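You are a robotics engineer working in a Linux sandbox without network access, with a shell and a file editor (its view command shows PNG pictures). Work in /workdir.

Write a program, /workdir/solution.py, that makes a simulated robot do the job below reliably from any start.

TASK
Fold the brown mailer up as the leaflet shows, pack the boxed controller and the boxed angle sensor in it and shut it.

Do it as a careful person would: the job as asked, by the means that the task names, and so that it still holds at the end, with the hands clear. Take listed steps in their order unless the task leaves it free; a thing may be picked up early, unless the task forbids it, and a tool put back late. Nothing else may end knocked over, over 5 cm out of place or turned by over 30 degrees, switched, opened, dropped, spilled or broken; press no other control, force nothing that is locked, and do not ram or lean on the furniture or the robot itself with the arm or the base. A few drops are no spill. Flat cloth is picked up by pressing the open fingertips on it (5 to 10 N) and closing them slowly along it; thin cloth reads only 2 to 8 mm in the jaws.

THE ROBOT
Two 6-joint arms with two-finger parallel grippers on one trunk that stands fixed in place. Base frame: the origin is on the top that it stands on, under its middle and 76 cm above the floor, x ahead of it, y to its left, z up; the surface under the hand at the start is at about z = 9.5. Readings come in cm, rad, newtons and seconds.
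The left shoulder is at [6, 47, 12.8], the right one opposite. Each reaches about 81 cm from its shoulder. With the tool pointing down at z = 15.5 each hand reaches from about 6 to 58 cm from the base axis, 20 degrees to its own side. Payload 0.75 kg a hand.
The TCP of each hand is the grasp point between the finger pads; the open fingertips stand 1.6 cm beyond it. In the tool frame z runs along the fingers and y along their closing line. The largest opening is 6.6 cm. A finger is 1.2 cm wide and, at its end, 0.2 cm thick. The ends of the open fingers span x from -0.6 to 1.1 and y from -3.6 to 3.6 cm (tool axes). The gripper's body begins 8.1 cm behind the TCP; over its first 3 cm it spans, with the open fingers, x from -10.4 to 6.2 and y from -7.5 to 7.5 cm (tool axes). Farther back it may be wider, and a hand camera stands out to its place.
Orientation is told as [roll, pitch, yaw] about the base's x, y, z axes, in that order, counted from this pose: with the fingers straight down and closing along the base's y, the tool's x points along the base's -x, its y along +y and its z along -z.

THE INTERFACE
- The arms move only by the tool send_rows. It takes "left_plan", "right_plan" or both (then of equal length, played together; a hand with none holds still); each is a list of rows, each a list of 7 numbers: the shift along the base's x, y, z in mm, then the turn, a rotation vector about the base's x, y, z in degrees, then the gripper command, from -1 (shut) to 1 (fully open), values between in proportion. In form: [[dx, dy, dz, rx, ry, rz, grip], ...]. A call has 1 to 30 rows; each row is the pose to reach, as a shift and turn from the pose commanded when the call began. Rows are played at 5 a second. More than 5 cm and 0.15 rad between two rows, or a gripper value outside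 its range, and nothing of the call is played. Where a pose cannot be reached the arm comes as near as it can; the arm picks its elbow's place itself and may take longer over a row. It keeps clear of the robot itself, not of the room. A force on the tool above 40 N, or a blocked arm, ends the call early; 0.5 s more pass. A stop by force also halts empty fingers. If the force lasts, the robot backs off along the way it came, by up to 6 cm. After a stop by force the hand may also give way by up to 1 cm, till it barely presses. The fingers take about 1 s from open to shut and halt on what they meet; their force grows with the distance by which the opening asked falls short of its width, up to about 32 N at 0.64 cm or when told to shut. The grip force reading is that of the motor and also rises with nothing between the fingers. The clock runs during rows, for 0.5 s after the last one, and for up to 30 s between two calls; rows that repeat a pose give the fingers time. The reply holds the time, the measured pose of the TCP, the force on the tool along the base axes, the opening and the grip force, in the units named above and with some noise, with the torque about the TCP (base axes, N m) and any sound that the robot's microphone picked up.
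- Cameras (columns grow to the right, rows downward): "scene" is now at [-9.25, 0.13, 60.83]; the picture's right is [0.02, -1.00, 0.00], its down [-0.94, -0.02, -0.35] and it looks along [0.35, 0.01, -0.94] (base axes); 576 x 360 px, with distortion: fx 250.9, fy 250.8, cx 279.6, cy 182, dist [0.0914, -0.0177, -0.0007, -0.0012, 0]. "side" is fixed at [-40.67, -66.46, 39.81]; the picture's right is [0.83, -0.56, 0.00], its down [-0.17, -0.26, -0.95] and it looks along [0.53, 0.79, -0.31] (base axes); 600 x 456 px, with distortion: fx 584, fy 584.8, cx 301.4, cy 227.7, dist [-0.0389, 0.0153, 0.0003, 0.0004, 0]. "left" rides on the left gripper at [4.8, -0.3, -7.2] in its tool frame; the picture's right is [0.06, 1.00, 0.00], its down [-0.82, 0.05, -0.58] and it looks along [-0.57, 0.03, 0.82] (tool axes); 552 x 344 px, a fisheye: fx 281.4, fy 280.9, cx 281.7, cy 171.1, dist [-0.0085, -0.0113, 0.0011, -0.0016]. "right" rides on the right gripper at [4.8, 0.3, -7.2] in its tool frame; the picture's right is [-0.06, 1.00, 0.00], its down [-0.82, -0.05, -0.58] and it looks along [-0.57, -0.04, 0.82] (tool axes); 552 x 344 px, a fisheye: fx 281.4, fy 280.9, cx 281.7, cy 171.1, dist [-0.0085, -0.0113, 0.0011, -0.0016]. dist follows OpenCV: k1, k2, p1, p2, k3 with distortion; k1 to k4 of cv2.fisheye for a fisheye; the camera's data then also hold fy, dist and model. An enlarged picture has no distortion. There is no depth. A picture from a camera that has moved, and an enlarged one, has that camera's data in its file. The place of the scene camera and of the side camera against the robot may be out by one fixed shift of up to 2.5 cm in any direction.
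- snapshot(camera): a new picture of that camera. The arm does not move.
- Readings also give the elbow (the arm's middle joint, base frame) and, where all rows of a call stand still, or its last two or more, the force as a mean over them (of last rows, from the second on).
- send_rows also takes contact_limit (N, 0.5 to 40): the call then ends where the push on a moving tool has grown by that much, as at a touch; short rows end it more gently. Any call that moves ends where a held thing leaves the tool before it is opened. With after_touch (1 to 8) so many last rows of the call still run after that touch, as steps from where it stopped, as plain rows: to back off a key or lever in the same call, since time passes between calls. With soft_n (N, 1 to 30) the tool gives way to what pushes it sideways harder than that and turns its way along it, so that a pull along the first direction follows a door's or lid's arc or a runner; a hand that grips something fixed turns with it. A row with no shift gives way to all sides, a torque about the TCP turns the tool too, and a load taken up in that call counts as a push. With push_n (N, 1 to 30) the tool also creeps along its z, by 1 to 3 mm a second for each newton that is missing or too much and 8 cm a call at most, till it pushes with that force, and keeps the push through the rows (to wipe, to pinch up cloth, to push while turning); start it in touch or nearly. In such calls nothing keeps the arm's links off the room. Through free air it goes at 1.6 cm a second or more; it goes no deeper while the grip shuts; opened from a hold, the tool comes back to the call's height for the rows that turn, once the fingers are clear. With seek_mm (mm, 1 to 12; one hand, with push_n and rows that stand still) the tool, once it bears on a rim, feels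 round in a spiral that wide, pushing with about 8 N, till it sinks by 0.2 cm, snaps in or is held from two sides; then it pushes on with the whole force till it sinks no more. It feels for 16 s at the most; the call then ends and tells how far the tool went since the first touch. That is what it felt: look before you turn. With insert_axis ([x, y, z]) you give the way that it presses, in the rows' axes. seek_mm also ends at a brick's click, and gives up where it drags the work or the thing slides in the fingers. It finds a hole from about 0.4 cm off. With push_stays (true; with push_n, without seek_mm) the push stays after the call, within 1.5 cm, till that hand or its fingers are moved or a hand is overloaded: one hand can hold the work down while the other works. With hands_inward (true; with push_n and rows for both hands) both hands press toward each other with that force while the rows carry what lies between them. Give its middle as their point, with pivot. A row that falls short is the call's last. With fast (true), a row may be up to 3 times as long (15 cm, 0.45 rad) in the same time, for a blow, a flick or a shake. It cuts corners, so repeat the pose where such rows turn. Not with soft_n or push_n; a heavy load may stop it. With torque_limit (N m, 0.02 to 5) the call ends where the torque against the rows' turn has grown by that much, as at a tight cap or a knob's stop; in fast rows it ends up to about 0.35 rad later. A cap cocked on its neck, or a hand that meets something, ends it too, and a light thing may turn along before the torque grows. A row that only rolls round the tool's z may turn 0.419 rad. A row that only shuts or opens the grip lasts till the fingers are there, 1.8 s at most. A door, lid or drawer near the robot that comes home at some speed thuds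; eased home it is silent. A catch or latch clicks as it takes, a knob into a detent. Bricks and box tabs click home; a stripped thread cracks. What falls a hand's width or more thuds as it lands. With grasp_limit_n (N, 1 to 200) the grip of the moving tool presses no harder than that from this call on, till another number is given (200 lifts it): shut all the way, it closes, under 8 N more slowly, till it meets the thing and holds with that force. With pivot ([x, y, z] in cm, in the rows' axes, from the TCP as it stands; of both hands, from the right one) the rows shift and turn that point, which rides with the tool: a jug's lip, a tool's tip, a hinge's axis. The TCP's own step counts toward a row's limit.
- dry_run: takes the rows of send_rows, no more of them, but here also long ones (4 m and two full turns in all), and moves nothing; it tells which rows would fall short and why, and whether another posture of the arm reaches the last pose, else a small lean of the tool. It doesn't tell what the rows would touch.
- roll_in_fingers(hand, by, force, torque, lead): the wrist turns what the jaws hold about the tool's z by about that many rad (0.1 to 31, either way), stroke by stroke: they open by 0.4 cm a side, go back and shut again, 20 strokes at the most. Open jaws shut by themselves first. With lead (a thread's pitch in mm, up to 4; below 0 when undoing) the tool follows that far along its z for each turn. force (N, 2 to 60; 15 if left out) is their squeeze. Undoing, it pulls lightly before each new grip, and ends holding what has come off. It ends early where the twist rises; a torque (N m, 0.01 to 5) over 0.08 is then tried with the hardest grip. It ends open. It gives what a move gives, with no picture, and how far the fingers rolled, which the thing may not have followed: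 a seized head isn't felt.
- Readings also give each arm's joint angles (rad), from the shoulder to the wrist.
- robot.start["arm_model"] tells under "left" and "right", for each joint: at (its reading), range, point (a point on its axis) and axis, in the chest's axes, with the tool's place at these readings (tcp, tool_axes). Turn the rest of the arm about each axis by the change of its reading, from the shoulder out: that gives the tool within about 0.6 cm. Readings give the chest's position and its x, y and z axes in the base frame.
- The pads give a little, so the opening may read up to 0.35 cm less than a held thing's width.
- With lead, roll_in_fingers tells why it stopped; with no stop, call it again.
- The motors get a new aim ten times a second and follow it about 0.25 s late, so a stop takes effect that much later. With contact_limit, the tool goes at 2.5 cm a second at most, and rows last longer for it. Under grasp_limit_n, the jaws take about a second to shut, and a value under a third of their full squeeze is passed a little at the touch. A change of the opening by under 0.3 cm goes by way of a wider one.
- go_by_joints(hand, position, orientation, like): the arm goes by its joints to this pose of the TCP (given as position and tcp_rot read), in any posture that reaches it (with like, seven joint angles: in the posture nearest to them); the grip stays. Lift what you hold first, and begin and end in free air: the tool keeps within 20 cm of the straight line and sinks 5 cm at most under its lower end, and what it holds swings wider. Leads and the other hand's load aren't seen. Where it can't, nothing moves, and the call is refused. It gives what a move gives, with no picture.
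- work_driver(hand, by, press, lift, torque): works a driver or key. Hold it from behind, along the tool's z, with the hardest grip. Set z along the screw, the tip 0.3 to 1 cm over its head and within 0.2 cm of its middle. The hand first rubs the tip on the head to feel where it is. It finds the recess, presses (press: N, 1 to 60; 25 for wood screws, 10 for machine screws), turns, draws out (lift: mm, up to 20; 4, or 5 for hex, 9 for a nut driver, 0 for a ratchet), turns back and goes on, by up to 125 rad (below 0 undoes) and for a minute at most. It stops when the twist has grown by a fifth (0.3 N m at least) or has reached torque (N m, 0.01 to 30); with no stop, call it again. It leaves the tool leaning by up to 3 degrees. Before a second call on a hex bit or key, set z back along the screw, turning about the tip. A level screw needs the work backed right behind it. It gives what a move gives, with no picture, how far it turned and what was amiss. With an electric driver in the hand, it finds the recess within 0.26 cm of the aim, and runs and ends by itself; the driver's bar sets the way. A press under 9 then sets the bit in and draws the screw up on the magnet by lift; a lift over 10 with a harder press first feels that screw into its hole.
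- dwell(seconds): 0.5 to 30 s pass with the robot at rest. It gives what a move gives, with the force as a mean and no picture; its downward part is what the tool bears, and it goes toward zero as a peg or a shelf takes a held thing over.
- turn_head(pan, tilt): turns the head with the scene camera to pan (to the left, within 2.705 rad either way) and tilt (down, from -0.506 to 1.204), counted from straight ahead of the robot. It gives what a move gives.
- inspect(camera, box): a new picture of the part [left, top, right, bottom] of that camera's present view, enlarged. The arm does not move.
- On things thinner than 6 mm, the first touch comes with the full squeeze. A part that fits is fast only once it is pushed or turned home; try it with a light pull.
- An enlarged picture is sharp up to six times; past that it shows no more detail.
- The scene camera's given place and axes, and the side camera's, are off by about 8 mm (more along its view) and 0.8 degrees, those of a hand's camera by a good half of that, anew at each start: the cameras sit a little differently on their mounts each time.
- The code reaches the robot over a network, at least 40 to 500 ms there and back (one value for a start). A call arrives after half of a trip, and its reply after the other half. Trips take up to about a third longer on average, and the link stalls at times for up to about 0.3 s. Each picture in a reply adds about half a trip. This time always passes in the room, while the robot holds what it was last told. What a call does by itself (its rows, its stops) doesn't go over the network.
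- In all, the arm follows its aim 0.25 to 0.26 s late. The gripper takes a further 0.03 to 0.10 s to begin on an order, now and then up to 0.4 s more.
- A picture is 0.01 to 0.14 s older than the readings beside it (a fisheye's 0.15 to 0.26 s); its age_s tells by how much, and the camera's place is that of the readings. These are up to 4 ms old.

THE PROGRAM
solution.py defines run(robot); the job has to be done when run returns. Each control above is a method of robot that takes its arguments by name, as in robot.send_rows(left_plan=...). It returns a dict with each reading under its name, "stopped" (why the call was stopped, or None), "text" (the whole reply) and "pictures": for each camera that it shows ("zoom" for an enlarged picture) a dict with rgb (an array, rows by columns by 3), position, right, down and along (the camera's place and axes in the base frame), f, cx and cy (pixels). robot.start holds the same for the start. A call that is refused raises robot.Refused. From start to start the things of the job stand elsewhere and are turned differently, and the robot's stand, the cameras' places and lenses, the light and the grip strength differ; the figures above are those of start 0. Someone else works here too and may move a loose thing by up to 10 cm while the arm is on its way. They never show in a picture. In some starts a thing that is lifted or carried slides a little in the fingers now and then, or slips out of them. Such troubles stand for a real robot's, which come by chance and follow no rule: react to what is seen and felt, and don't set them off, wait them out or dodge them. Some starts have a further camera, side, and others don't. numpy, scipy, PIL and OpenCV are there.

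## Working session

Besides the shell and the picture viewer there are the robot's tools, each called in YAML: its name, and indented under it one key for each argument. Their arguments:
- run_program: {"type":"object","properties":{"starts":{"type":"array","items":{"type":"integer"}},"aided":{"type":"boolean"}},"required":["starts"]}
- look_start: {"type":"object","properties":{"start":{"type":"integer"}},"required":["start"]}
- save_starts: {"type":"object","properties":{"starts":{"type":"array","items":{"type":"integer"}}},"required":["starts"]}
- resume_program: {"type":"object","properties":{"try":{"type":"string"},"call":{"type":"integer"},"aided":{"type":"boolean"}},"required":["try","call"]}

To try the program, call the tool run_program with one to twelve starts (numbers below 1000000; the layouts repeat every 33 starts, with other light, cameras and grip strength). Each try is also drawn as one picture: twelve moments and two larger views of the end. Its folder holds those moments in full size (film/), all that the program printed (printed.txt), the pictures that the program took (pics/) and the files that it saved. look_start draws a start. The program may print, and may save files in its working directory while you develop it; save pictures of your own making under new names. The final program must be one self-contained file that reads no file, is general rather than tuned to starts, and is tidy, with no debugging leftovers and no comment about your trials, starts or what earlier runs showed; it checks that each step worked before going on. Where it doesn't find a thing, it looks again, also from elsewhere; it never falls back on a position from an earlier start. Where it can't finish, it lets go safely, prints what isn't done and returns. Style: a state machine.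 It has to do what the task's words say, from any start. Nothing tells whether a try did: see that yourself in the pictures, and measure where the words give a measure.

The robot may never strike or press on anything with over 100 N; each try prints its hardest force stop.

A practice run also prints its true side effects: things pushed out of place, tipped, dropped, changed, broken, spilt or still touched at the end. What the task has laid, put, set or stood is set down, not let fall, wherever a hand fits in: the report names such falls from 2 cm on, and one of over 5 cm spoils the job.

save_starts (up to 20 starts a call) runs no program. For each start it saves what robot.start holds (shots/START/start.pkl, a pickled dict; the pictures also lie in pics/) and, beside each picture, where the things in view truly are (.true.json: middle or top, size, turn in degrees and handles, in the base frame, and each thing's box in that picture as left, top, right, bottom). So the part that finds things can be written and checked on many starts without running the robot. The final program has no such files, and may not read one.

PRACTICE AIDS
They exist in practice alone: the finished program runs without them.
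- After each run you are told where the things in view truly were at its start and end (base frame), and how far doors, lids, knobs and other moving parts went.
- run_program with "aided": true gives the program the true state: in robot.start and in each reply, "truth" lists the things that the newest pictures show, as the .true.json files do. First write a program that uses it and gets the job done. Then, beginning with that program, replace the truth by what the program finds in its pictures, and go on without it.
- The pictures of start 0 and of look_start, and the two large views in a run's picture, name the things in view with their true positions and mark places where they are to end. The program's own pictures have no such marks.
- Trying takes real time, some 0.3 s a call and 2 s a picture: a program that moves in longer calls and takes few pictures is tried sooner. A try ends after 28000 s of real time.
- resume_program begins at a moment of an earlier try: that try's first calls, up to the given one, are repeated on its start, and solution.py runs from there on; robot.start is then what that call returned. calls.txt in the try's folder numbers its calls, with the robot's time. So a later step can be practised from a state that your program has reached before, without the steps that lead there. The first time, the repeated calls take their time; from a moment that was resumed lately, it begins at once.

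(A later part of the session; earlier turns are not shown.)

View /workdir/runs/111_start131/film.png

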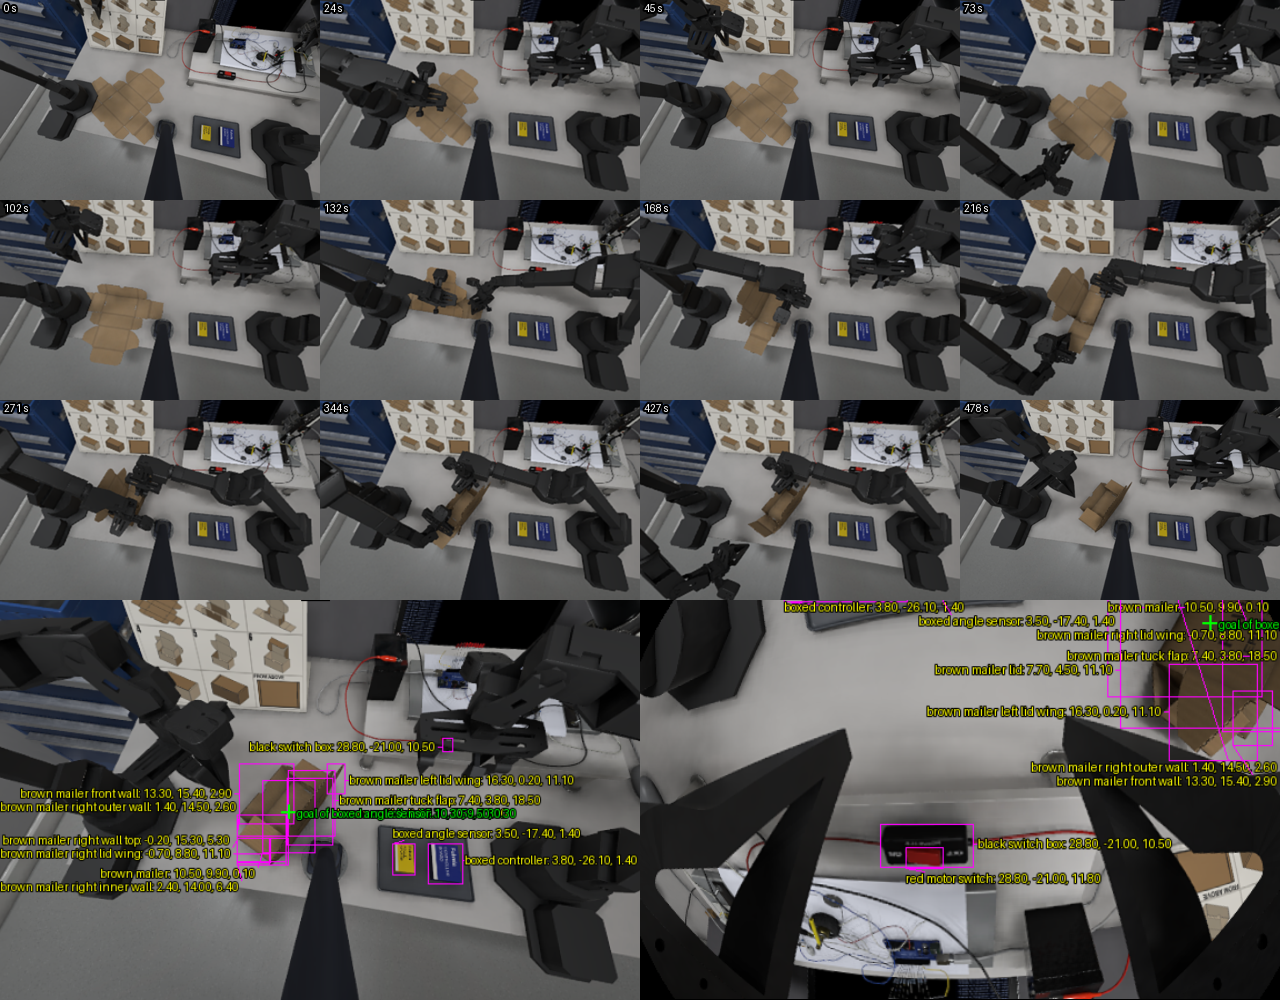

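```bash
cd /workdir; wc -l src/*.py; cat src/e_job.py
```

```text
   152 src/a_geometry.py
   287 src/b_vision.py
   276 src/c_arms.py
    69 src/d_boxes.py
   124 src/d_eyes.py
   708 src/e_job.py
   190 src/f_pack.py
   196 src/g_shut.py
     6 src/z_run.py
  2008 total
# ---------------------------------------------------------------- the job

HIGH = 24.0  # a fingertip this high clears the upright lid
SHUT = -0.7  # the opening that gives the full squeeze
PARKED = {'left': Pose(vec(19, 31, HIGH), tool_axes(-Z, -Y), OPEN),
          'right': Pose(vec(14, -17, 22), tool_axes(-Z, X), OPEN)}
HUB = vec(13, -15, 12)  # open space in which the right hand can turn
SHELF = (19.5, 24.5)  # the x at which the shelf begins, and the x that the hand's body stays short of
PACKING = (13, 11.8, 20)  # x, y and yaw of the mailer while it is packed
SHUTTING = (14, 14.5, 168)  # and while it is shut
LOOKOUT = Pose(vec(14, -3, 12), tool_axes(slant(90, 20), Y), OPEN)
FINGER_RIM = np.array([(x, y, -6.5) for x in (-2.3, 2.3) for y in (-5.9, 5.9)])
HAND_RIM = np.array([(-11.3, 2.3, -12), (-11.3, -2.3, -12), (5.8, 0, -9.7), (0, 7.5, -10), (0, -7.5, -10)])
BERTHS = {'controller': 1.2, 'angle sensor': -3.0}  # the u at which each parcel is set down

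# The states from which the job can be taken up again: what is done from there, and the folds that may be in doubt.
CHECKPOINTS = {
    'wake': ('find the mailer', ()),
    'survey': ('find the mailer', ()),
    'bring_to_edge': ('fold the front wall', ('front wall',)),
    'turn_to_back': ('fold the back wall', ('back wall', 'front wall')),
    'turn_to_side': ('fold the side walls',
                     ('{} inner wall', '{} outer wall', '{} front ear', '{} back ear', 'front wall')),
    'turn_to_pack': ('pack both boxed parts', ()),
    'hold_tuck': ('fold the wings and the tuck flap', ('{} lid wing', 'tuck flap')),
    'lean_lid': ('shut the lid', ('lid', 'tuck flap')),
}

# The views of the blank that each hand takes: heading and tilt of the fingers, and heading of the hand's bulk.
SURVEY = {'left': ((0, 0, -90), (-10, 35, 180), (-20, 35, 60), (0, 0, 0)),
          'right': ((90, 10, 90), (100, 35, 0), (80, 35, 170))}


class Job:
    """The states of the job. Each is a method that does one step, checks it and gives the name of the next state.

    wake, survey
    bring_to_edge, raise_front, crease_front, turn_to_back, fold_back
    for each side: turn_to_side, hold_for_side, fold_ear for each ear, nudge_ear, raise_side, straighten_back,
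        roll_side, lock_side, check_side
    turn_to_pack, and for each parcel: take_stock, (make_room,) pick, place
    hold_tuck, choose_wing and fold_wing for each wing, fold_tuck, (refold_tuck,) lean_lid, press_lid, seat_wall
    after a failed step: recover, or give_up
    """

    def __init__(self, robot):
        self.robot = robot
        self.hands = Hands(robot)
        self.eyes = Eyes(robot, self.hands)
        self.mailer = None
        self.edge = None
        self.hold = None
        self.side = 'left'
        self.unpacked = list(PARCELS)
        self.load = None
        self.source = None
        self.checkpoint = 'wake'
        self.tries = collections.Counter()

    def step(self, state):
        """Runs a state. One that fails leads to a retreat, a fresh look and another try from the last checkpoint."""
        if state in CHECKPOINTS:
            self.checkpoint = state
        try:
            return getattr(self, state)()
        except (Failed, self.robot.Refused) as trouble:
            print(f'{state}: {trouble}')
            SAY('FAILED', state, trouble)
            return 'recover' if self.may_try('recover', 5) else 'give_up'

    def may_try(self, what, limit):
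        """Counts one more try of something at this stage of the job, and tells whether that is within the limit."""
        key = (what, self.checkpoint, self.side, len(self.unpacked))
        self.tries[key] += 1
        return self.tries[key] <= limit

    def look(self, loose=None, leeway=2.5, **how):
        """Finds the mailer anew; it must lie within `leeway` of where it was expected."""
        before, self.mailer = self.mailer, self.eyes.look(self.mailer, loose or {}, **how)
        if not self.lies_at((*before.origin[:2], before.yaw), leeway):
            raise Failed('the mailer is not where it should be')
        return self.mailer

    def lies_at(self, station, leeway=2.0):
        """Whether the mailer lies at a station (x, y, yaw)."""
        distance, angle = np.linalg.norm(self.mailer.origin[:2] - station[:2]), abs(wrap(self.mailer.yaw - station[2]))
        return distance < leeway and angle < 4 * leeway

    def expect(self, name, least):
        """Checks that a crease is folded at least that far."""
        if self.mailer.fold[name] < least:
            raise Failed(f'the {name} stays at {self.mailer.fold[name]:.0f} degrees')

    def retreat(self, hand):
        """Frees a hand of the mailer, draws it clear and parks it."""
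        arm = self.hands[hand]
        with contextlib.suppress(Failed):
            if self.hold and self.hold[0] == hand:
                self.let_go()
            elif arm.aim.tip[2] < 20:
                pose = self.within_reach(hand, arm.pose.opened(arm.aim.opening))
                packing = hand == 'right' and self.checkpoint == 'turn_to_pack'
                if arm.width > 0.07 and not packing:
                    pose = pose.opened(OPEN)
                elif arm.width > arm.aim.opening + 0.3 and not self.load:
                    pose = pose.opened(min(OPEN, arm.width + 1))
                clear = pose.shifted(6 * Z) if packing else pose.back(5)
                self.hands.move(speed=1.5, free=False, **{hand: [pose, self.within_reach(hand, clear)]})
        with contextlib.suppress(Failed):
            self.rise(hand)
        self.hands.reset(hand)
        self.park(hand)

    def recover(self):
        """Clears both hands, looks anew and goes back to the last checkpoint."""
        if self.load and not self.has_load():
            self.load = self.hands.holder = None
        for hand in sorted(HANDS, key=lambda hand: self.hands.holder == hand):
            self.retreat(hand)
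        if self.checkpoint not in ('wake', 'survey'):
            self.look({name.format(self.side): 15 for name in CHECKPOINTS[self.checkpoint][1]}, np.inf)
        return self.checkpoint

    def give_up(self):
        """Tells what is not done, lets go of the mailer and puts a held parcel back."""
        tasks = [task for task, _ in CHECKPOINTS.values()]
        print('Not done:', ', '.join(dict.fromkeys(tasks[list(CHECKPOINTS).index(self.checkpoint):])))
        for hand in HANDS:
            with contextlib.suppress(Failed, self.robot.Refused):
                self.retreat(hand)
        if self.load and self.has_load():
            with contextlib.suppress(Failed, self.robot.Refused):
                self.relay(self.source.back(9).opened(self.hands['right'].aim.opening))
                self.set_down(self.source)
        return 'done'

    def rise(self, hand):
        self.hands.move(speed=3.5, **{hand: self.above(hand, self.hands[hand].aim)})

    def above(self, hand, pose):
        """The pose lifted clear of the mailer, and straightened or drawn toward the shoulder if the arm needs that."""
        pose = pose.at_height(max(pose.tip[2], HIGH if hand == 'left' else 14))
        if hand == 'left':
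            pose = pose.shifted(max(0, 17 - pose.tip[1], 17 - pose.back(12).tip[1]) * Y)
        for _ in range(40):
            joints = self.hands[hand].joints_for(pose)
            if np.linalg.norm(pose.back(21.6).tip - SHOULDER[hand]) > 58.5:
                pose = pose.shifted(0.5 * SIDES[hand] * -Y)
            elif joints is None or joints[4] > JOINT_HIGH[4] - 0.08:
                pose = pose.turned(turn(2 * unit(np.cross(Z, pose.axes[:, 2]))), pose.tip)
        return pose

    def within_reach(self, hand, pose):
        """The pose, leant about its tip toward the shoulder as far as the arm needs that."""
        for _ in range(30):
            wrist = pose.back(21.6).tip - SHOULDER[hand]
            if np.linalg.norm(wrist) > 59.3:
                pose = pose.turned(turn(unit(np.cross(pose.axes[:, 2], wrist))), pose.tip)
        return pose

    def park(self, hand):
        opening = self.hands[hand].aim.opening if hand == 'right' and self.load else OPEN
        self.approach(hand, PARKED[hand].opened(opening))

    def wake(self):
        """Draws both hands back, out of the way of the head camera."""
        for hand in HANDS:
            self.hands.reset(hand)
        self.hands.move(speed=3.5, **{hand: self.hands[hand].aim.shifted(-7 * X + Z) for hand in HANDS})
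        self.hands.travel(**PARKED)
        return 'survey'

    def find_blank(self):
        """The flat blank, an enlarged view of it, and that view put in its true place; looks from several angles."""
        eyes = self.eyes
        eyes.scene_fix = (np.zeros(3), np.zeros(3))
        for pan, aside in ((0.15, 0), (0.35, 8), (0, 8)):
            self.hands.take(self.robot.turn_head(pan=pan, tilt=1.2))
            if aside:
                self.hands.travel(left=PARKED['left'].shifted(aside * vec(0.5, 1, 0.8)))
            blank = search(Mailer((10, 20), -90), eyes.wide(), 20, 180)
            close = eyes.close(np.array([blank.at(u, v) for u in (-22, 0, 22) for v in ((-6, 6) if u else (-13, 28))]))
            placed, _, agree, share = eyes.place_camera(blank, close, blank.origin, [np.zeros(3)])
            if share > 0.7 and agree > 150:
                return blank, close, placed
        raise Failed('the flat blank is not to be found')

    def survey(self):
        """Uses the flat blank as the target by which to calibrate the cameras and the arms."""
        eyes = self.eyes
        blank, close, placed = self.find_blank()
        shots, shifts, middle = [], {hand: [] for hand in HANDS}, blank.at(0, 4) * [1, 1, 0]
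        for hand in HANDS:
            for toward, tilt, bulk in SURVEY[hand]:
                self.hands.travel(**{hand: self.viewpoint(hand, middle, tool_axes(slant(toward, tilt), level(bulk)))})
                arm, given = self.hands[hand], eyes.snapshot(hand)
                shift = mount_shift(given, *forward(hand, arm.joints))
                shifts[hand] += [] if shift is None else [shift]
                pose = arm.pose
                guess = eyes.mounted(hand, given, arm.joints, arm.zero, eyes.mount[hand])
                rolls = [angle * pose.axes[:, 2] for angle in (0, -6, 6)]
                seen, covariance, agree, share = eyes.place_camera(blank, guess, pose.tip, rolls)
                if share > 0.7 and agree > 70:
                    weight = np.linalg.cholesky(np.linalg.inv(covariance + np.diag([0.06] * 3 + [0.25] * 3) ** 2)).T
                    shots.append((hand, arm.joints, given, seen, pose.tip, weight))
            self.park(hand)
        if min(sum(shot[0] == hand for shot in shots) for hand in HANDS) < 2:
            raise Failed('the hands did not get a good view of the blank')
        self.mailer = eyes.solve(blank, (close, placed), shots, shifts)
        self.look(leeway=0.4)
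        self.edge = table_edge(eyes.wide())
        return 'bring_to_edge'

    def viewpoint(self, hand, target, axes):
        """A pose within reach from which the hand's camera looks at the target, or as near to it as may be."""
        sight = axes @ unit(vec(-0.45, 0, 0.9))
        tip = target + 13 * sight / sight[2]
        tip[:2] = np.clip(tip[:2], (-8, 14), (22, 28)) if hand == 'left' else np.clip(tip[:2], (12, -5), (17, 14))
        pose = Pose(tip, axes, OPEN)
        while np.linalg.norm(pose.back(21.6).tip - SHOULDER[hand]) > 57:
            pose = pose.shifted(-Y)
        return pose

    # ---- holding the mailer

    def approach(self, hand, pose):
        """Goes over the mailer to a pose beside or above it."""
        self.rise(hand)
        route = self.hands.swing(hand, self.above(hand, pose))
        self.hands.move(speed=5, hold=1, fast=True, **{hand: [self.above(hand, step) for step in route]})

    def wall_pose(self, mailer, name, along, bulk, lean=0, depth=3.0):
        """The pose that holds a standing wall from above, `along` its top from the middle."""
        axes, _ = mailer.frames()[name]
        if name == 'front wall':
            tip, down, run = mailer.on(name, along, -HALF_DEPTH - WALL + depth), axes[:, 1], axes[:, 0]
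        elif name == 'tuck flap':
            tip, down, run = mailer.on(name, along, TUCK_HINGE + TUCK - depth), -axes[:, 1], axes[:, 0]
        else:
            s = SIDES[name.split()[0]]
            tip, down, run = mailer.on(name, s * (SIDE_HINGE + WALL - depth), along, 0.28), -s * axes[:, 0], axes[:, 1]
        return Pose(tip, tool_axes(cos(lean) * down + sin(lean) * run, bulk * run), SHUT)

    def take_hold(self, hand, name, along, bulk, lean=0, depth=3.0):
        """Grips a standing wall from above."""
        def pose():
            return self.wall_pose(self.mailer, name, along, bulk, lean, depth)

        def over():
            return self.within_reach(hand, pose().back(5).opened(3.6))

        self.approach(hand, over())
        self.look()
        self.mailer.fold['front wall'] = max(52, self.mailer.fold['front wall'])
        self.hands.move(speed=1.5, hold=1, **{hand: [over(), pose().opened(3.6)]})
        self.hands.move(hold=2, free=False, **{hand: pose()})
        self.note_hold(hand, name)

    def note_hold(self, hand, name):
        """Checks that a hand has card between its fingers, and notes where it holds it."""
        SHOW('hold', hand)
        if self.hands[hand].width < 0.07:
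            raise Failed(f'the {hand} hand has not got the {name}')
        axes, origin = self.mailer.frames()[name]
        pose = self.hands[hand].pose
        self.hands.holder = hand
        self.hold = (hand, name, Pose((pose.tip - origin) @ axes, axes.T @ pose.axes, SHUT))

    def holding(self, mailer):
        """Where the holding hand must be for the mailer to lie like this."""
        _, name, local = self.hold
        axes, origin = mailer.frames()[name]
        return Pose(origin + axes @ local.tip, axes @ local.axes, SHUT)

    def carry(self, path, speed=2.0):
        """Leads the holding hand so that the mailer goes through these placings."""
        self.hands.move(speed=speed, free=False, **{self.hold[0]: [self.holding(mailer) for mailer in path]})
        self.mailer = path[-1]

    def slide(self, *stations, lift=0.15):
        """Slides the held mailer to the last station (x, y, yaw, front wall's fold), by way of those still ahead."""
        def lying(station, lift):
            return self.mailer.placed(*station[:3], lift).folded({'front wall': station[3]})

        end = stations[-1][2]
        middle = (stations[0][2] + end) / 2
        here = vec(*self.mailer.origin[:2], middle + wrap(self.mailer.yaw - middle), self.mailer.fold['front wall'])
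        path = []
        for station in [station for station in stations if abs(station[2] - end) < abs(here[2] - end) + 15]:
< truncated lines 301-453 >
...back ear', 'right back ear')
        self.mailer = self.mailer.folded({'back wall': 91, 'lid': 0, 'tuck flap': 0, **dict.fromkeys(ears, -27)})
        easing = [at_wall(angle) for angle in np.r_[156:84:-8]]
        self.hands.move(speed=1.5, free=False, left=easing + [at_wall(84).back(4)])
        self.hands.move(free=False, right=pin().shifted(4 * Z))
        self.park('right')
        self.hands.move(speed=3.5, left=self.hands['left'].aim.shifted(self.mailer.along(0, 2.5, 0)))
        self.rise('left')
        self.look({'back wall': 10, 'front wall': 12, 'lid': 5, 'tuck flap': 4, **dict.fromkeys(ears, 9)})
        self.expect('back wall', 76)
        return 'turn_to_side'

    # ---- the side walls

    def turn_to_side(self):
        """Turns the side that is to be folded toward the left hand."""
        if self.side == 'left':
            self.bring(('front wall', 3, -1), (8.5, 18, 40, 82), (8.8, 15.2, -14, 78))
        else:
            self.bring(('left outer wall', -1, -1, 6),
                       (9.5, 20.5, -10), (9, 21, 30), (11.5, 20, 70), (10.5, 15, 120), (10.8, 10.4, 153))
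        return 'check_side' if self.mailer.fold[f'{self.side} outer wall'] > 78 else 'hold_for_side'

    def curl(self):
        """How far the flap of the side in hand is bent over at the top of its outer wall."""
        return self.mailer.fold[f'{self.side} wall top'] + self.mailer.fold[f'{self.side} inner wall']

    def ears(self):
        return [f'{self.side} front ear', f'{self.side} back ear']

    def open_ears(self):
        return [name for name in self.ears() if self.mailer.fold[name] < 62]

    def hold_for_side(self):
        """The right hand takes the mailer and bears it down on the table, so that it does not swivel when pushed."""
        if self.side == 'left':
            self.take_hold('right', 'front wall', 6, 1, -8, 2.5)
            self.slide((9, 16.9, -12, 82))
        else:
            self.take_hold('right', 'left outer wall', -2, -1, 0, 3.3)
            self.slide((10.5, 10.6, 152))
        pose = self.pressing('right', self.hands['right'].aim, 1.1)
        if self.side == 'right':
            pose = pose.turned(turn(self.mailer.along(0, 4)), pose.tip)
        self.hands.move(speed=0.5, free=False, right=pose)
        SHOW('bear', 'right')
        self.look({'front wall': 5})
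        if self.mailer.fold[f'{self.side} outer wall'] >= 25:
            return 'straighten_back'
        return 'fold_ear' if self.open_ears() and self.curl() < 18 else 'nudge_ear'

    def come_to(self, pose):
        """Brings the left hand to a pose in free air: straight if it is at work nearby, else from above."""
        if self.hands['left'].aim.tip[2] > 20:
            self.approach('left', pose)
        self.hands.move(speed=3, left=pose)

    def ear_pose(self, wall, angle):
        """The shut hand with its fingertips on an ear's outer face; they climb, so that the ear does not dig in."""
        s, k = SIDES[self.side], 1 if wall == 'back' else -1
        tip = self.mailer.at(s * (EAR_HINGE + 3.1 * cos(angle) + 0.4 * sin(angle)),
                             k * (HALF_DEPTH - 3.1 * sin(angle) + 0.4 * cos(angle)),
                             np.interp(angle, (20, 120), (0.9, 1.7)))
        swing = np.interp(angle, (50, 130), (0, 22 if wall == 'back' else -10))
        fingers = slant(heading(self.mailer.along(-s * cos(swing), sin(swing))), 54)
        return Pose(tip, tool_axes(fingers, self.mailer.along(0, 0.2 * (wall == 'front'), 1)), SHUT)

    def fold_ear(self):
        """Pushes the next ear in, far enough for it to stay across the mailer's open end."""
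        arm, name = self.hands['left'], self.open_ears()[0]
        if not self.may_try('ear', 9):
            raise Failed(f'the {name} does not stay folded')
        wall, away = name.split()[1], self.mailer.along(SIDES[self.side] * 4.5, 0, 2.5)
        rest = min(0, self.mailer.fold[name])
        start = self.ear_pose(wall, rest - 35).shifted(self.mailer.along(0, rest / 40 * (1 if wall == 'front' else -1)))
        self.come_to(start.shifted(away))
        self.hands.move(speed=3, left=start)
        folding = [self.ear_pose(wall, angle) for angle in np.linspace(rest - 15, 167, 13)]
        self.hands.move(speed=0.8, free=False, hold=1, left=folding)
        SHOW('ear', 'left')
        missed = np.linalg.norm((arm.pose.tip - arm.aim.tip)[:2]) > 0.6
        self.hands.move(speed=1.2, free=False, left=[self.ear_pose(wall, angle) for angle in np.r_[140:59:-20]]
                        + [self.ear_pose(wall, 60).shifted(away)])
        self.mailer = self.mailer.folded({name: 20 if missed else 82})
        self.look({**dict.fromkeys(self.ears(), 10), name: 20, f'{wall} wall': 5}, hands=['left'])
        if missed:
            self.mailer.fold[name] = min(self.mailer.fold[name], 60)
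        return 'fold_ear' if self.open_ears() else 'nudge_ear'

    def nudge_ear(self):
        """Pushes the front ear in once more, for the fingers may have brushed it open into the side flap's way."""
        s = SIDES[self.side]
        axes = tool_axes(slant(heading(self.mailer.along(-s, 0)), 45), self.mailer.along(0, 0.2, 1))
        path = [Pose(self.mailer.at(s * u, -1.8, w), axes, SHUT) for u, w in ((13, 5.5), (10.8, 2.6), (7, 2.8))]
        self.come_to(path[0])
        self.hands.move(speed=1.2, free=False, hold=1, left=path[1:])
        SHOW('nudged', 'left')
        self.hands.move(speed=1.5, free=False, left=path[1::-1])
        return 'raise_side'

    def across(self, inner, outer):
        """The pose with its two fingertips at these points (u, w) of the side in hand, leaning away from the lid."""
        s = SIDES[self.side]
        tilt = np.degrees(np.arctan2(inner[1] - outer[1], outer[0] - inner[0]))
        v, lean = (-1.0, 11) if self.side == 'left' else (0.4, np.interp(tilt, (28, 45), (27, 8)))
        inner, outer = self.mailer.at(s * inner[0], v, inner[1]), self.mailer.at(s * outer[0], v, outer[1])
        fingers = self.mailer.along(-s * sin(tilt) * cos(lean), sin(lean), -cos(tilt) * cos(lean))
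        return Pose((inner + outer) / 2, tool_axes(fingers, self.mailer.along(0, s)), np.linalg.norm(inner - outer))

    def raise_side(self):
        """Lifts the mailer a little to get a finger under the side flap, and swings that flap upright.

        A flap that is already bent would only bend further, so the finger then goes under the outer wall itself."""
        radius, last = (11, 103) if self.curl() < 18 else (5.3, 93)

        def scoop(u, w):
            return self.across((u - OPEN * cos(45), w + OPEN * sin(45)), (u, w))

        def arc(angle):
            return scoop(SIDE_HINGE + radius * cos(angle) + 0.1 * sin(angle), radius * sin(angle) - 0.1 * cos(angle))

        down = self.hands['right'].aim
        if self.hands['left'].aim.tip[2] > 20:
            self.approach('left', scoop(23, 10))
        self.hands.move(speed=3.5, left=Pose(scoop(23, 10).tip, self.hands['left'].aim.axes, SHUT))
        self.hands.travel(left=scoop(23, 10))
        self.hands.move(speed=3.5, left=scoop(23, 0.9))
        tipped = down.turned(turn(self.mailer.along(0, -12)), self.mailer.at(-SIDE_HINGE, 0, 1)).shifted(2.6 * Z)
        self.hands.move(speed=1, free=False, right=down.shifted(5 * Z) if self.side == 'left' else tipped)
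        under = SIDE_HINGE + radius
        self.hands.move(speed=1.5, free=False, left=[scoop(under + 0.1, 0.9), scoop(under - 0.1, 0.2 * radius)])
        self.hands.move(speed=1, free=False, right=down)
        self.hands.move(speed=1.5, free=False, left=[arc(angle) for angle in np.linspace(15, last, 12)])
        SHOW('up')
        easing = [arc(angle) for angle in np.r_[85:34:-10]]
        self.hands.move(speed=2, free=False, left=easing + [arc(35).back(16 - radius)])
        wall, top, inner = (f'{self.side} {part}' for part in ('outer wall', 'wall top', 'inner wall'))
        self.mailer = self.mailer.folded({wall: 42})
        self.look({wall: 20, top: 8, inner: 8, 'back wall': 6}, hands=['left'])
        if self.mailer.fold[wall] < 25 and self.may_try('raise', 2):
            self.rise('left')
            return 'nudge_ear'
        self.expect(wall, 25)
        return 'straighten_back'

    def straighten_back(self):
        """Nudges the lid forward by its wing, for a back wall that leans outward lifts its ear into the roll's way."""
        axes, v = self.across((0, 1), (1, 0)).axes, 7.6

        def at(u, v, w):
            return Pose(self.mailer.at(u, v, w), axes, SHUT)

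        if self.side == 'left' and self.mailer.fold['back wall'] < 85:
            self.come_to(at(-17, 0, 13))
            self.hands.move(speed=3, left=[at(-16, 10.5, 13), at(-10.5, 10.5, 11)])
            for _ in range(5):
                self.hands.move(speed=0.8, free=False, left=[at(-10.5, v, 11), at(-10.5, 10.5, 11)])
                self.mailer = self.mailer.folded({'back wall': 85})
                angle = self.look({'back wall': 6, 'left outer wall': 9}).fold['back wall']
                if angle > 85.5:
                    break
                v -= (87.5 - angle) / 3.3
            self.hands.move(speed=3, left=[at(-16, 10.5, 13), at(-19, 2, 13)])
        return 'roll_side'

    def on_flap(self, outer, top, inner, reach=18.4):
        """The point (u, w) on the back of the inner wall, with the side's three creases at these angles."""
        side, s = self.side, SIDES[self.side]
        mailer = self.mailer.folded({f'{side} outer wall': outer, f'{side} wall top': top, f'{side} inner wall': inner})
        local = (mailer.on(f'{side} inner wall', s * reach, 0, -0.2) - mailer.origin) @ mailer.axes
        return vec(s * local[0], local[2])

    def pinch(self, u, w):
        """One fingertip at (u, w) inside the mailer, and the other at the outer face of the upright side wall."""
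        return self.across((u, w), (SIDE_HINGE + 0.15, w + 0.08 * (SIDE_HINGE + 0.15 - u)))

    def roll_side(self):
        """One finger rolls the flap over the ears and leads its edge down, while the other backs the outer wall.

        Under a flap that is already bent the outer wall lags behind, so the second finger then comes round wide."""
        side, fold, curl = self.side, self.mailer.fold, self.curl()
        first = max(6, fold[f'{side} outer wall'] - 16)

        def push(outer, top, inner, tilt):
            point = self.on_flap(outer, max(top, curl - inner), inner)
            berth = np.interp(curl, (8, 20), (0.45, 2.6)) if top < 50 else 0.45
            opening = np.clip((SIDE_HINGE + berth - point[0]) / cos(tilt), 0.3, OPEN)
            return self.across(point, point + opening * vec(cos(tilt), -sin(tilt)))

        def cup(outer):
            point = vec(SIDE_HINGE + 4.2 * cos(outer) + 0.15 * sin(outer), 4.2 * sin(outer) - 0.15 * cos(outer))
            return self.across(point + OPEN * vec(-cos(45), sin(45)), point)

        def straddle(inner, reach, height):
            return self.across(self.on_flap(90, 90, inner, reach), (SIDE_HINGE + 0.15, height))

        if curl < 50:
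            raising = [push(angle, 0, 0, 45) for angle in np.linspace(first, 82, 6)]
            rolling = [push(92, 5, 5, 45), push(92, 30, 6, 45), push(92, 55, 7, 42), push(92, 80, 8, 36)]
        else:
            raising, rolling = [cup(angle) for angle in np.linspace(first, 82, 6)], []
        self.come_to(raising[0].shifted(self.mailer.along(SIDES[side] * 5.5 * cos(first), 0, 4.5 * sin(first))))
        self.hands.move(speed=1.5, left=raising[0])
        self.hands.move(speed=1, free=False, left=raising[1:])
        if side == 'left':
            upright = turn((fold['front wall'] - 89.5) * self.mailer.along(1, 0))
            pose = self.hands['right'].aim.turned(upright, self.mailer.at(0, -HALF_DEPTH, -1.1))
            self.hands.move(speed=0.5, free=False, right=self.within_reach('right', pose))
        self.hands.move(speed=1, free=False, left=rolling + [straddle(10, 18.4, 3.2)])
        if side == 'right':
            self.let_go()
            self.park('right')
        self.hands.heard = ''
        self.hands.move(speed=1, free=False, left=[straddle(25, 19, 3), straddle(40, 19.6, 2.4), straddle(55, 20, 1.7)])
        closing = ((5.2, 1.4), (5.8, 1.5), (6.3, 1.9), (6.8, 2.4), (7.3, 2.8))
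        self.hands.move(speed=1, free=False, left=[self.pinch(*point) for point in closing])
        parts = ('outer wall', 'wall top', 'inner wall', 'front ear', 'back ear')
        self.mailer = self.mailer.folded({'front wall': 87, **{f'{side} {part}': 90 for part in parts}})
        return 'lock_side'

    def lock_side(self):
        """Squeezes the doubled wall and draws it down until its tab clicks into the floor, then presses it home."""
        arm, grip = self.hands['left'], self.pinch(7.7, 2.8)
        if arm.aim.tip[2] > 20:
            self.come_to(grip.opened(3.6).back(5.5))
            self.hands.move(speed=1, free=False, left=grip.opened(3.6))
        self.hands.move(speed=1, free=False, hold=2, left=grip.opened(0.55))
        SHOW('squeezed', 'left')
        thickness = arm.width
        if not 0.6 < thickness < 1.1:
            raise Failed(f'the {self.side} wall is not doubled')
        for squeeze in (0.23, 0.29, 0.18, 0.33):
            if 'click' in self.hands.heard:
                break
            firm = grip.opened(thickness - squeeze)
            self.hands.move(speed=1, free=False, hold=2, left=[grip.opened(1), firm])
            self.hands.move(speed=0.5, free=False, hold=1, left=self.pressing('left', firm, 1.5))
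            SHOW('dragged', 'left')
            self.hands.move(free=False, left=[arm.pose.opened(firm.opening), arm.pose.opened(1)])
        top = arm.pose.opened(SHUT).at_height(CARD / 2 + WALL + 0.1).shifted(self.mailer.along(0, -0.6))
        over = top.shifted(1.5 * Z)
        self.hands.move(speed=1.5, free=False, left=[arm.pose.opened(3), over.opened(3)])
        self.hands.move(hold=2, left=over)
        self.hands.move(speed=0.5, free=False, hold=2, left=top.shifted(-0.5 * Z))
        SHOW('pressed', 'left')
        self.hands.move(free=False, left=[over, over.back(4)])
        self.rise('left')
        if self.hold:
            self.let_go()
            self.park('right')
        return 'check_side'

    def check_side(self):
        """Sees that the side wall stands, that it holds both ears and that its tab has clicked."""
        wall = f'{self.side} outer wall'
        self.look({**dict.fromkeys([wall] + self.ears(), 10), 'front wall': 9, 'back wall': 9})
        self.expect(wall, 78)
        for ear in self.ears():
            self.expect(ear, 45)
        self.mailer = self.mailer.folded(dict.fromkeys(self.ears(), 90))
        if 'click' not in self.hands.heard and self.may_try('lock', 2):
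            return 'lock_side'
        if self.side == 'right':
            return 'turn_to_pack'
        self.side = 'right'
        self.hands.heard = ''
        return 'turn_to_side'
```

```bash
cd /workdir; cat src/z_run.py; cat src/g_shut.py; diff -r src /tmp/src_104 | head -200
```

```text
def run(robot):
    """Steps through the states of the job until it is done or given up."""
    job, state = Job(robot), 'wake'
    while state != 'done':
        state = job.step(state)
    # ---- shutting

    def hold_tuck(self):
        """The left hand takes the mailer by the tuck flap, at the top of the upright lid."""
        self.take_hold('left', 'tuck flap', 0, -1)
        return 'choose_wing'

    def choose_wing(self):
        """Goes on with a wing that is not folded yet, or else with the tuck flap."""
        self.side = 'right' if self.mailer.fold['right lid wing'] < 75 else 'left'
        return 'fold_wing' if self.mailer.fold[f'{self.side} lid wing'] < 75 else 'fold_tuck'

    def wing_pose(self, u, w, behind):
        """One fingertip `u` outside the lid's edge and `w` before its face, the other that far behind the lid."""
        s, axes = SIDES[self.side], self.mailer.frames()['lid'][0]
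        tip = self.mailer.on('lid', s * (WING_HINGE + u), LID_HINGE + 4.4, (w - behind) / 2)
        return Pose(tip, tool_axes(axes @ vec(-s * sin(53), -cos(53), 0), Z), w + behind)

    def settle(self):
        """Lets the mailer, which can swivel in the grip, stand flat again and takes the tuck anew."""
        arm = self.hands['left']
        self.hands.holder = None
        level_with = arm.aim.shifted(max(0, arm.pose.tip[2] - arm.aim.tip[2]) * Z)
        self.hands.move(free=False, hold=1, left=[level_with, level_with.opened(0.6), level_with.opened(1.6)])
        self.look()
        grip = self.wall_pose(self.mailer, 'tuck flap', 0, -1)
        self.hands.move(hold=2, free=False, left=[grip.opened(1.6), grip])
        self.note_hold('left', 'tuck flap')

    def fold_wing(self):
        """The left hand turns a wing to the right one, which sweeps it round and pinches its crease."""
        def sweeping(angle):
            return self.wing_pose(3.2 * cos(angle) + 0.35 * sin(angle), 3.2 * sin(angle) - 0.1 * cos(angle), 1.0)

        name = f'{self.side} lid wing'
        stations = [(11, 18, 10), (7.5, 18, -50)] if self.side == 'right' else [(10, 18, -30), (13, 18, 108)]
        self.slide(*stations, lift=0.4)
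        self.settle()
        self.hands.move(speed=0.5, free=False, left=self.pressing('left', self.hands['left'].aim, 0.4))
        start = sweeping(-22)
        self.approach('right', start.back(5))
        self.hands.move(right=[start.back(5), start])
        wide = self.wing_pose(-2.3, 2.6, 0.8)
        self.hands.move(speed=0.7, free=False, right=[sweeping(angle) for angle in np.r_[-10:126:15]] + [wide])
        SHOW('swept', 'right')
        self.hands.move(speed=0.5, free=False, hold=3, right=[self.wing_pose(-2.3, w, 0.1) for w in (1.8, 1.0, 0.25)])
        SHOW('pinched', 'right')
        easing = [self.wing_pose(-2.3, 1.0, 0.4), wide] + [sweeping(angle) for angle in (115, 95, 70)]
        self.hands.move(speed=0.7, free=False, right=easing + [sweeping(70).back(5)])
        self.mailer = self.mailer.folded({name: 95})
        self.look({name: 10, 'lid': 4, 'back wall': 4}, hands=['right'], held=True)
        self.expect(name, 75)
        self.mailer = self.mailer.folded({name: 95})
        self.park('right')
        return 'choose_wing'

    def fold_tuck(self):
        """Brings the mailer to where it is to be shut, and creases the tuck flap by turning the hand that holds it."""
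        self.slide(SHUTTING, lift=0.4)
        self.settle()
        pressed = self.mailer.placed(*self.mailer.origin[:2], self.mailer.yaw, -0.4)
        angles = np.r_[self.mailer.fold['tuck flap']:96:4, 96:51:-4]
        self.carry([pressed.folded({'tuck flap': angle}) for angle in angles])
        self.let_go()
        self.look({'back wall': 4, 'lid': 6, 'tuck flap': 12})
        self.expect('tuck flap', 35)
        return 'lean_lid'

    def lean(self):
        """How far the lid is from upright."""
        return self.mailer.fold['lid'] + self.mailer.fold['back wall'] - 90

    def leant(self, lid, tuck):
        """The mailer with its lid that far from upright and its tuck folded that far."""
        return self.mailer.folded({'lid': lid + 90 - self.mailer.fold['back wall'], 'tuck flap': tuck})

    def spanning(self, front, tilt, opening):
        """The pose with one fingertip at a point and the other toward the back wall, raised by that angle."""
        line = self.mailer.along(0, cos(tilt), sin(tilt))
        axes = tool_axes(self.mailer.along(0, sin(tilt), -cos(tilt)), self.mailer.along(-1, 0))
        return Pose(front + opening / 2 * line, axes, opening)

    def astride(self, lid, tuck, gap=0.0):
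        """The hand astride the tuck's crease: one fingertip on the tuck, the other on the lid or `gap` behind it."""
        mailer, tilt = self.leant(max(lid, self.lean()), tuck), np.interp(lid, (0, 40, 60, 72), (-14, 15, 14, 10))
        front = mailer.on('tuck flap', 0, TUCK_HINGE + np.interp(lid, (57, 72), (3.5, 2.2)), -0.1)
        normal, line = mailer.frames()['lid'][0][:, 2], mailer.along(0, cos(tilt), sin(tilt))
        span = (mailer.on('lid', 0, LID_HINGE, -0.1) - front) @ normal / (line @ normal)
        return self.spanning(front, tilt, min(OPEN, span + gap))

    def bearing(self, lid, reach, tilt):
        """The open hand with its rear fingertip on the lid, `reach` from the hinge."""
        tip = self.leant(lid, 0).on('lid', 0, LID_HINGE + reach, -0.1)
        return self.spanning(tip - OPEN * self.mailer.along(0, cos(tilt), sin(tilt)), tilt, OPEN)

    def backstop(self):
        """The right hand with its fingertips against the back wall, so that the mailer cannot slide away."""
        return Pose(self.mailer.at(0, HALF_DEPTH - 0.25, 5), tool_axes(slant(92, 41), X), SHUT)

    def back_mailer(self):
        """Sets the right hand behind the mailer."""
        self.approach('right', self.backstop().back(4))
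        self.hands.move(right=[self.backstop().back(4), self.backstop().back(1.5)])
        self.hands.move(speed=0.5, free=False, right=self.backstop())

    def refold_tuck(self):
        """Pushes on the edge of a tuck that has missed the mailer, which lifts the lid and creases the tuck anew."""
        def at_edge(lid, tuck):
            edge = self.leant(lid, tuck).on('tuck flap', 0, TUCK_HINGE + TUCK)
            axes = tool_axes(self.mailer.along(0, -sin(10), -cos(10)), self.mailer.along(-1, 0))
            return Pose(edge + self.mailer.along(0, -0.5, -1), axes, SHUT)

        path = [at_edge(*step) for step in np.linspace((self.lean(), self.mailer.fold['tuck flap']), (22, 100), 9)]
        ahead = path[0].shifted(self.mailer.along(0, -1.5))
        self.back_mailer()
        self.come_to(ahead.shifted(3 * Z))
        self.hands.move(speed=0.5, free=False, left=[ahead] + path)
        SHOW('refolded')
        self.hands.move(speed=1, free=False, left=path[:1:-1] + [ahead, ahead.shifted(4 * Z)])
        self.hands.move(right=self.backstop().back(6))
        self.rise('left')
        self.park('right')
        self.mailer = self.leant(35, 48)
        self.look({'lid': 12, 'tuck flap': 12})
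        self.expect('tuck flap', 35)
        return 'lean_lid'

    def lean_lid(self):
        """The left hand leans the lid over and leads the tuck in behind the front wall, while the right backs it."""
        arm = self.hands['left']
        if self.lean() > 65:
            return 'press_lid'
        if self.lean() < 20 and not self.lies_at(SHUTTING, 3):
            return 'hold_tuck'
        if self.lean() > 20 and self.mailer.fold['tuck flap'] < 41 and self.may_try('refold', 3):
            return 'refold_tuck'
        first = self.mailer.fold['tuck flap'] - 20
        self.approach('left', self.astride(self.lean(), first, 3))
        self.look()
        rest, start = self.lean(), self.astride(self.lean(), first, 3)
        self.hands.move(left=[start.shifted(2 * Z), start])
        steps = [(rest, tuck, gap) for tuck, gap in zip(np.linspace(first, 88, 6), np.linspace(3, 1.5, 6))]
        steps += [step for step in ((5, 90, 0.3), (20, 92, 0.1)) if step[0] > rest] + [(30, 94)]
        self.hands.move(speed=0.6, free=False, left=[self.astride(*step) for step in steps])
        self.back_mailer()
        self.mailer = self.mailer.folded({'back wall': 91})
        SHOW('backed')
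        self.hands.move(speed=0.4, free=False, hold=1, left=[self.astride(*step) for step in ((36, 98), (42, 103))])
        self.mailer = self.leant(42, 105)
        self.mailer = self.look({'lid': 7, 'tuck flap': 7}, least=0.85).folded({'back wall': 91})
        lag = np.clip(arm.aim.tip - arm.pose.tip, -0.5, 0.5)
        SAY('  lag', lag)
        steps = ((48, 112), (54, 113), (60, 111), (66, 103), (72, 95))
        self.hands.move(speed=0.4, free=False, hold=1, left=[self.astride(*step).shifted(lag) for step in steps])
        SHOW('entered')
        self.hands.move(right=self.backstop().back(6))
        steps = ((77, 5.3, 6), (81, 5.5, 2))
        self.hands.move(speed=0.3, free=False, left=[self.bearing(*step).shifted(lag) for step in steps])
        return 'press_lid'

    def press_home(self, pose):
        """The left hand presses down at this pose until it feels a firm push, lifts off and parks."""
        for depth in (0.2, 0.5, 0.8, 1.1):
            self.hands.move(speed=0.5, free=False, hold=1, left=self.pressing('left', pose, depth))
            SHOW('home', 'left')
            if self.hands['left'].force[2] > 11:
                break
        self.hands.move(speed=1, free=False, left=[pose, pose.back(6)])
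        self.park('left')

    def press_lid(self):
        """Presses the lid flat."""
        if self.hands['left'].aim.tip[2] > 20:
            self.come_to(self.bearing(min(self.lean(), 80), 5.8, 0).back(3))
        self.hands.move(speed=0.5, free=False, left=self.bearing(84, 5.7, 0))
        self.press_home(self.bearing(92, 5.8, 0))
        self.mailer = self.mailer.folded({'back wall': 91, 'lid': 91, 'tuck flap': 88})
        self.check_lid()
        return 'seat_wall'

    def seat_wall(self):
        """Presses the left wall home once more, since it has served as a handle."""
        top = self.mailer.at(0.3 - SIDE_HINGE, -OPEN / 2, WALL)
        self.come_to(self.spanning(top + 1.5 * Z, 0, OPEN))
        self.press_home(self.spanning(top, 0, OPEN))
        self.check_lid()
        return 'done'

    def check_lid(self):
        """Looks across the lid from low down to see that it stays flat."""
        self.approach('right', LOOKOUT)
        self.hands.move(hold=1, right=LOOKOUT)
        self.look({'lid': 10, 'tuck flap': 10}, hands=['right'], least=0.75)
        self.park('right')
        if self.lean() < 86.5:
            raise Failed('the lid does not stay shut')
diff -r src/e_job.py /tmp/src_104/e_job.py
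42c42
<     hold_tuck, choose_wing and fold_wing for each wing, fold_tuck, (refold_tuck,) lean_lid, press_lid, seat_wall
---
>     hold_tuck, choose_wing and fold_wing for each wing, fold_tuck, (refold_tuck,) lean_lid, press_lid
552,556c552
<         """Lifts the mailer a little to get a finger under the side flap, and swings that flap upright.
< 
<         A flap that is already bent would only bend further, so the finger then goes under the outer wall itself."""
<         radius, last = (11, 103) if self.curl() < 18 else (5.3, 93)
< 
---
>         """Lifts the mailer a little to get a finger under the side flap, and swings that flap upright."""
561c557
<             return scoop(SIDE_HINGE + radius * cos(angle) + 0.1 * sin(angle), radius * sin(angle) - 0.1 * cos(angle))
---
>             return scoop(SIDE_HINGE + 11 * cos(angle) + 0.1 * sin(angle), 11 * sin(angle) - 0.1 * cos(angle))
571,572c567
<         under = SIDE_HINGE + radius
<         self.hands.move(speed=1.5, free=False, left=[scoop(under + 0.1, 0.9), scoop(under - 0.1, 0.2 * radius)])
---
>         self.hands.move(speed=1.5, free=False, left=[scoop(19.3, 0.9), scoop(19.1, 2.2)])
574c569
<         self.hands.move(speed=1.5, free=False, left=[arc(angle) for angle in np.linspace(15, last, 12)])
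---
>         self.hands.move(speed=1.5, free=False, left=[arc(angle) for angle in np.r_[15:104:8]])
576,577c571
<         easing = [arc(angle) for angle in np.r_[85:34:-10]]
<         self.hands.move(speed=2, free=False, left=easing + [arc(35).back(16 - radius)])
---
>         self.hands.move(speed=2, free=False, left=[arc(angle) for angle in np.r_[85:34:-10]] + [arc(35).back(5)])
619,621c613
<         """One finger rolls the flap over the ears and leads its edge down, while the other backs the outer wall.
< 
<         Under a flap that is already bent the outer wall lags behind, so the second finger then comes round wide."""
---
>         """One finger rolls the flap over the ears and leads its edge down, while the other backs the outer wall."""
627,628c619
<             berth = np.interp(curl, (8, 20), (0.45, 2.6)) if top < 50 else 0.45
<             opening = np.clip((SIDE_HINGE + berth - point[0]) / cos(tilt), 0.3, OPEN)
---
>             opening = np.clip((SIDE_HINGE + 0.45 - point[0]) / cos(tilt), 0.3, OPEN)
diff -r src/g_shut.py /tmp/src_104/g_shut.py
161,170d160
<     def press_home(self, pose):
<         """The left hand presses down at this pose until it feels a firm push, lifts off and parks."""
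<         for depth in (0.2, 0.5, 0.8, 1.1):
<             self.hands.move(speed=0.5, free=False, hold=1, left=self.pressing('left', pose, depth))
<             SHOW('home', 'left')
<             if self.hands['left'].force[2] > 11:
<                 break
<         self.hands.move(speed=1, free=False, left=[pose, pose.back(6)])
<         self.park('left')
< 
172,173c162,164
<         """Presses the lid flat."""
<         if self.hands['left'].aim.tip[2] > 20:
---
>         """Presses the lid flat, and looks across it from low down to see that it stays so."""
>         arm, flat = self.hands['left'], self.bearing(92, 5.8, 0)
>         if arm.aim.tip[2] > 20:
176,190c167,173
<         self.press_home(self.bearing(92, 5.8, 0))
<         self.mailer = self.mailer.folded({'back wall': 91, 'lid': 91, 'tuck flap': 88})
<         self.check_lid()
<         return 'seat_wall'
< 
<     def seat_wall(self):
<         """Presses the left wall home once more, since it has served as a handle."""
<         top = self.mailer.at(0.3 - SIDE_HINGE, -OPEN / 2, WALL)
<         self.come_to(self.spanning(top + 1.5 * Z, 0, OPEN))
<         self.press_home(self.spanning(top, 0, OPEN))
<         self.check_lid()
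<         return 'done'
< 
<     def check_lid(self):
<         """Looks across the lid from low down to see that it stays flat."""
---
>         for depth in (0.2, 0.5, 0.8, 1.1):
>             self.hands.move(speed=0.5, free=False, hold=1, left=self.pressing('left', flat, depth))
>             SHOW('shut', 'left')
>             if arm.force[2] > 11:
>                 break
>         self.hands.move(speed=1, free=False, left=[flat, flat.back(6)])
>         self.park('left')
192a176
>         self.mailer = self.mailer.folded({'back wall': 91, 'lid': 91, 'tuck flap': 88})
196a181
>         return 'done'
```

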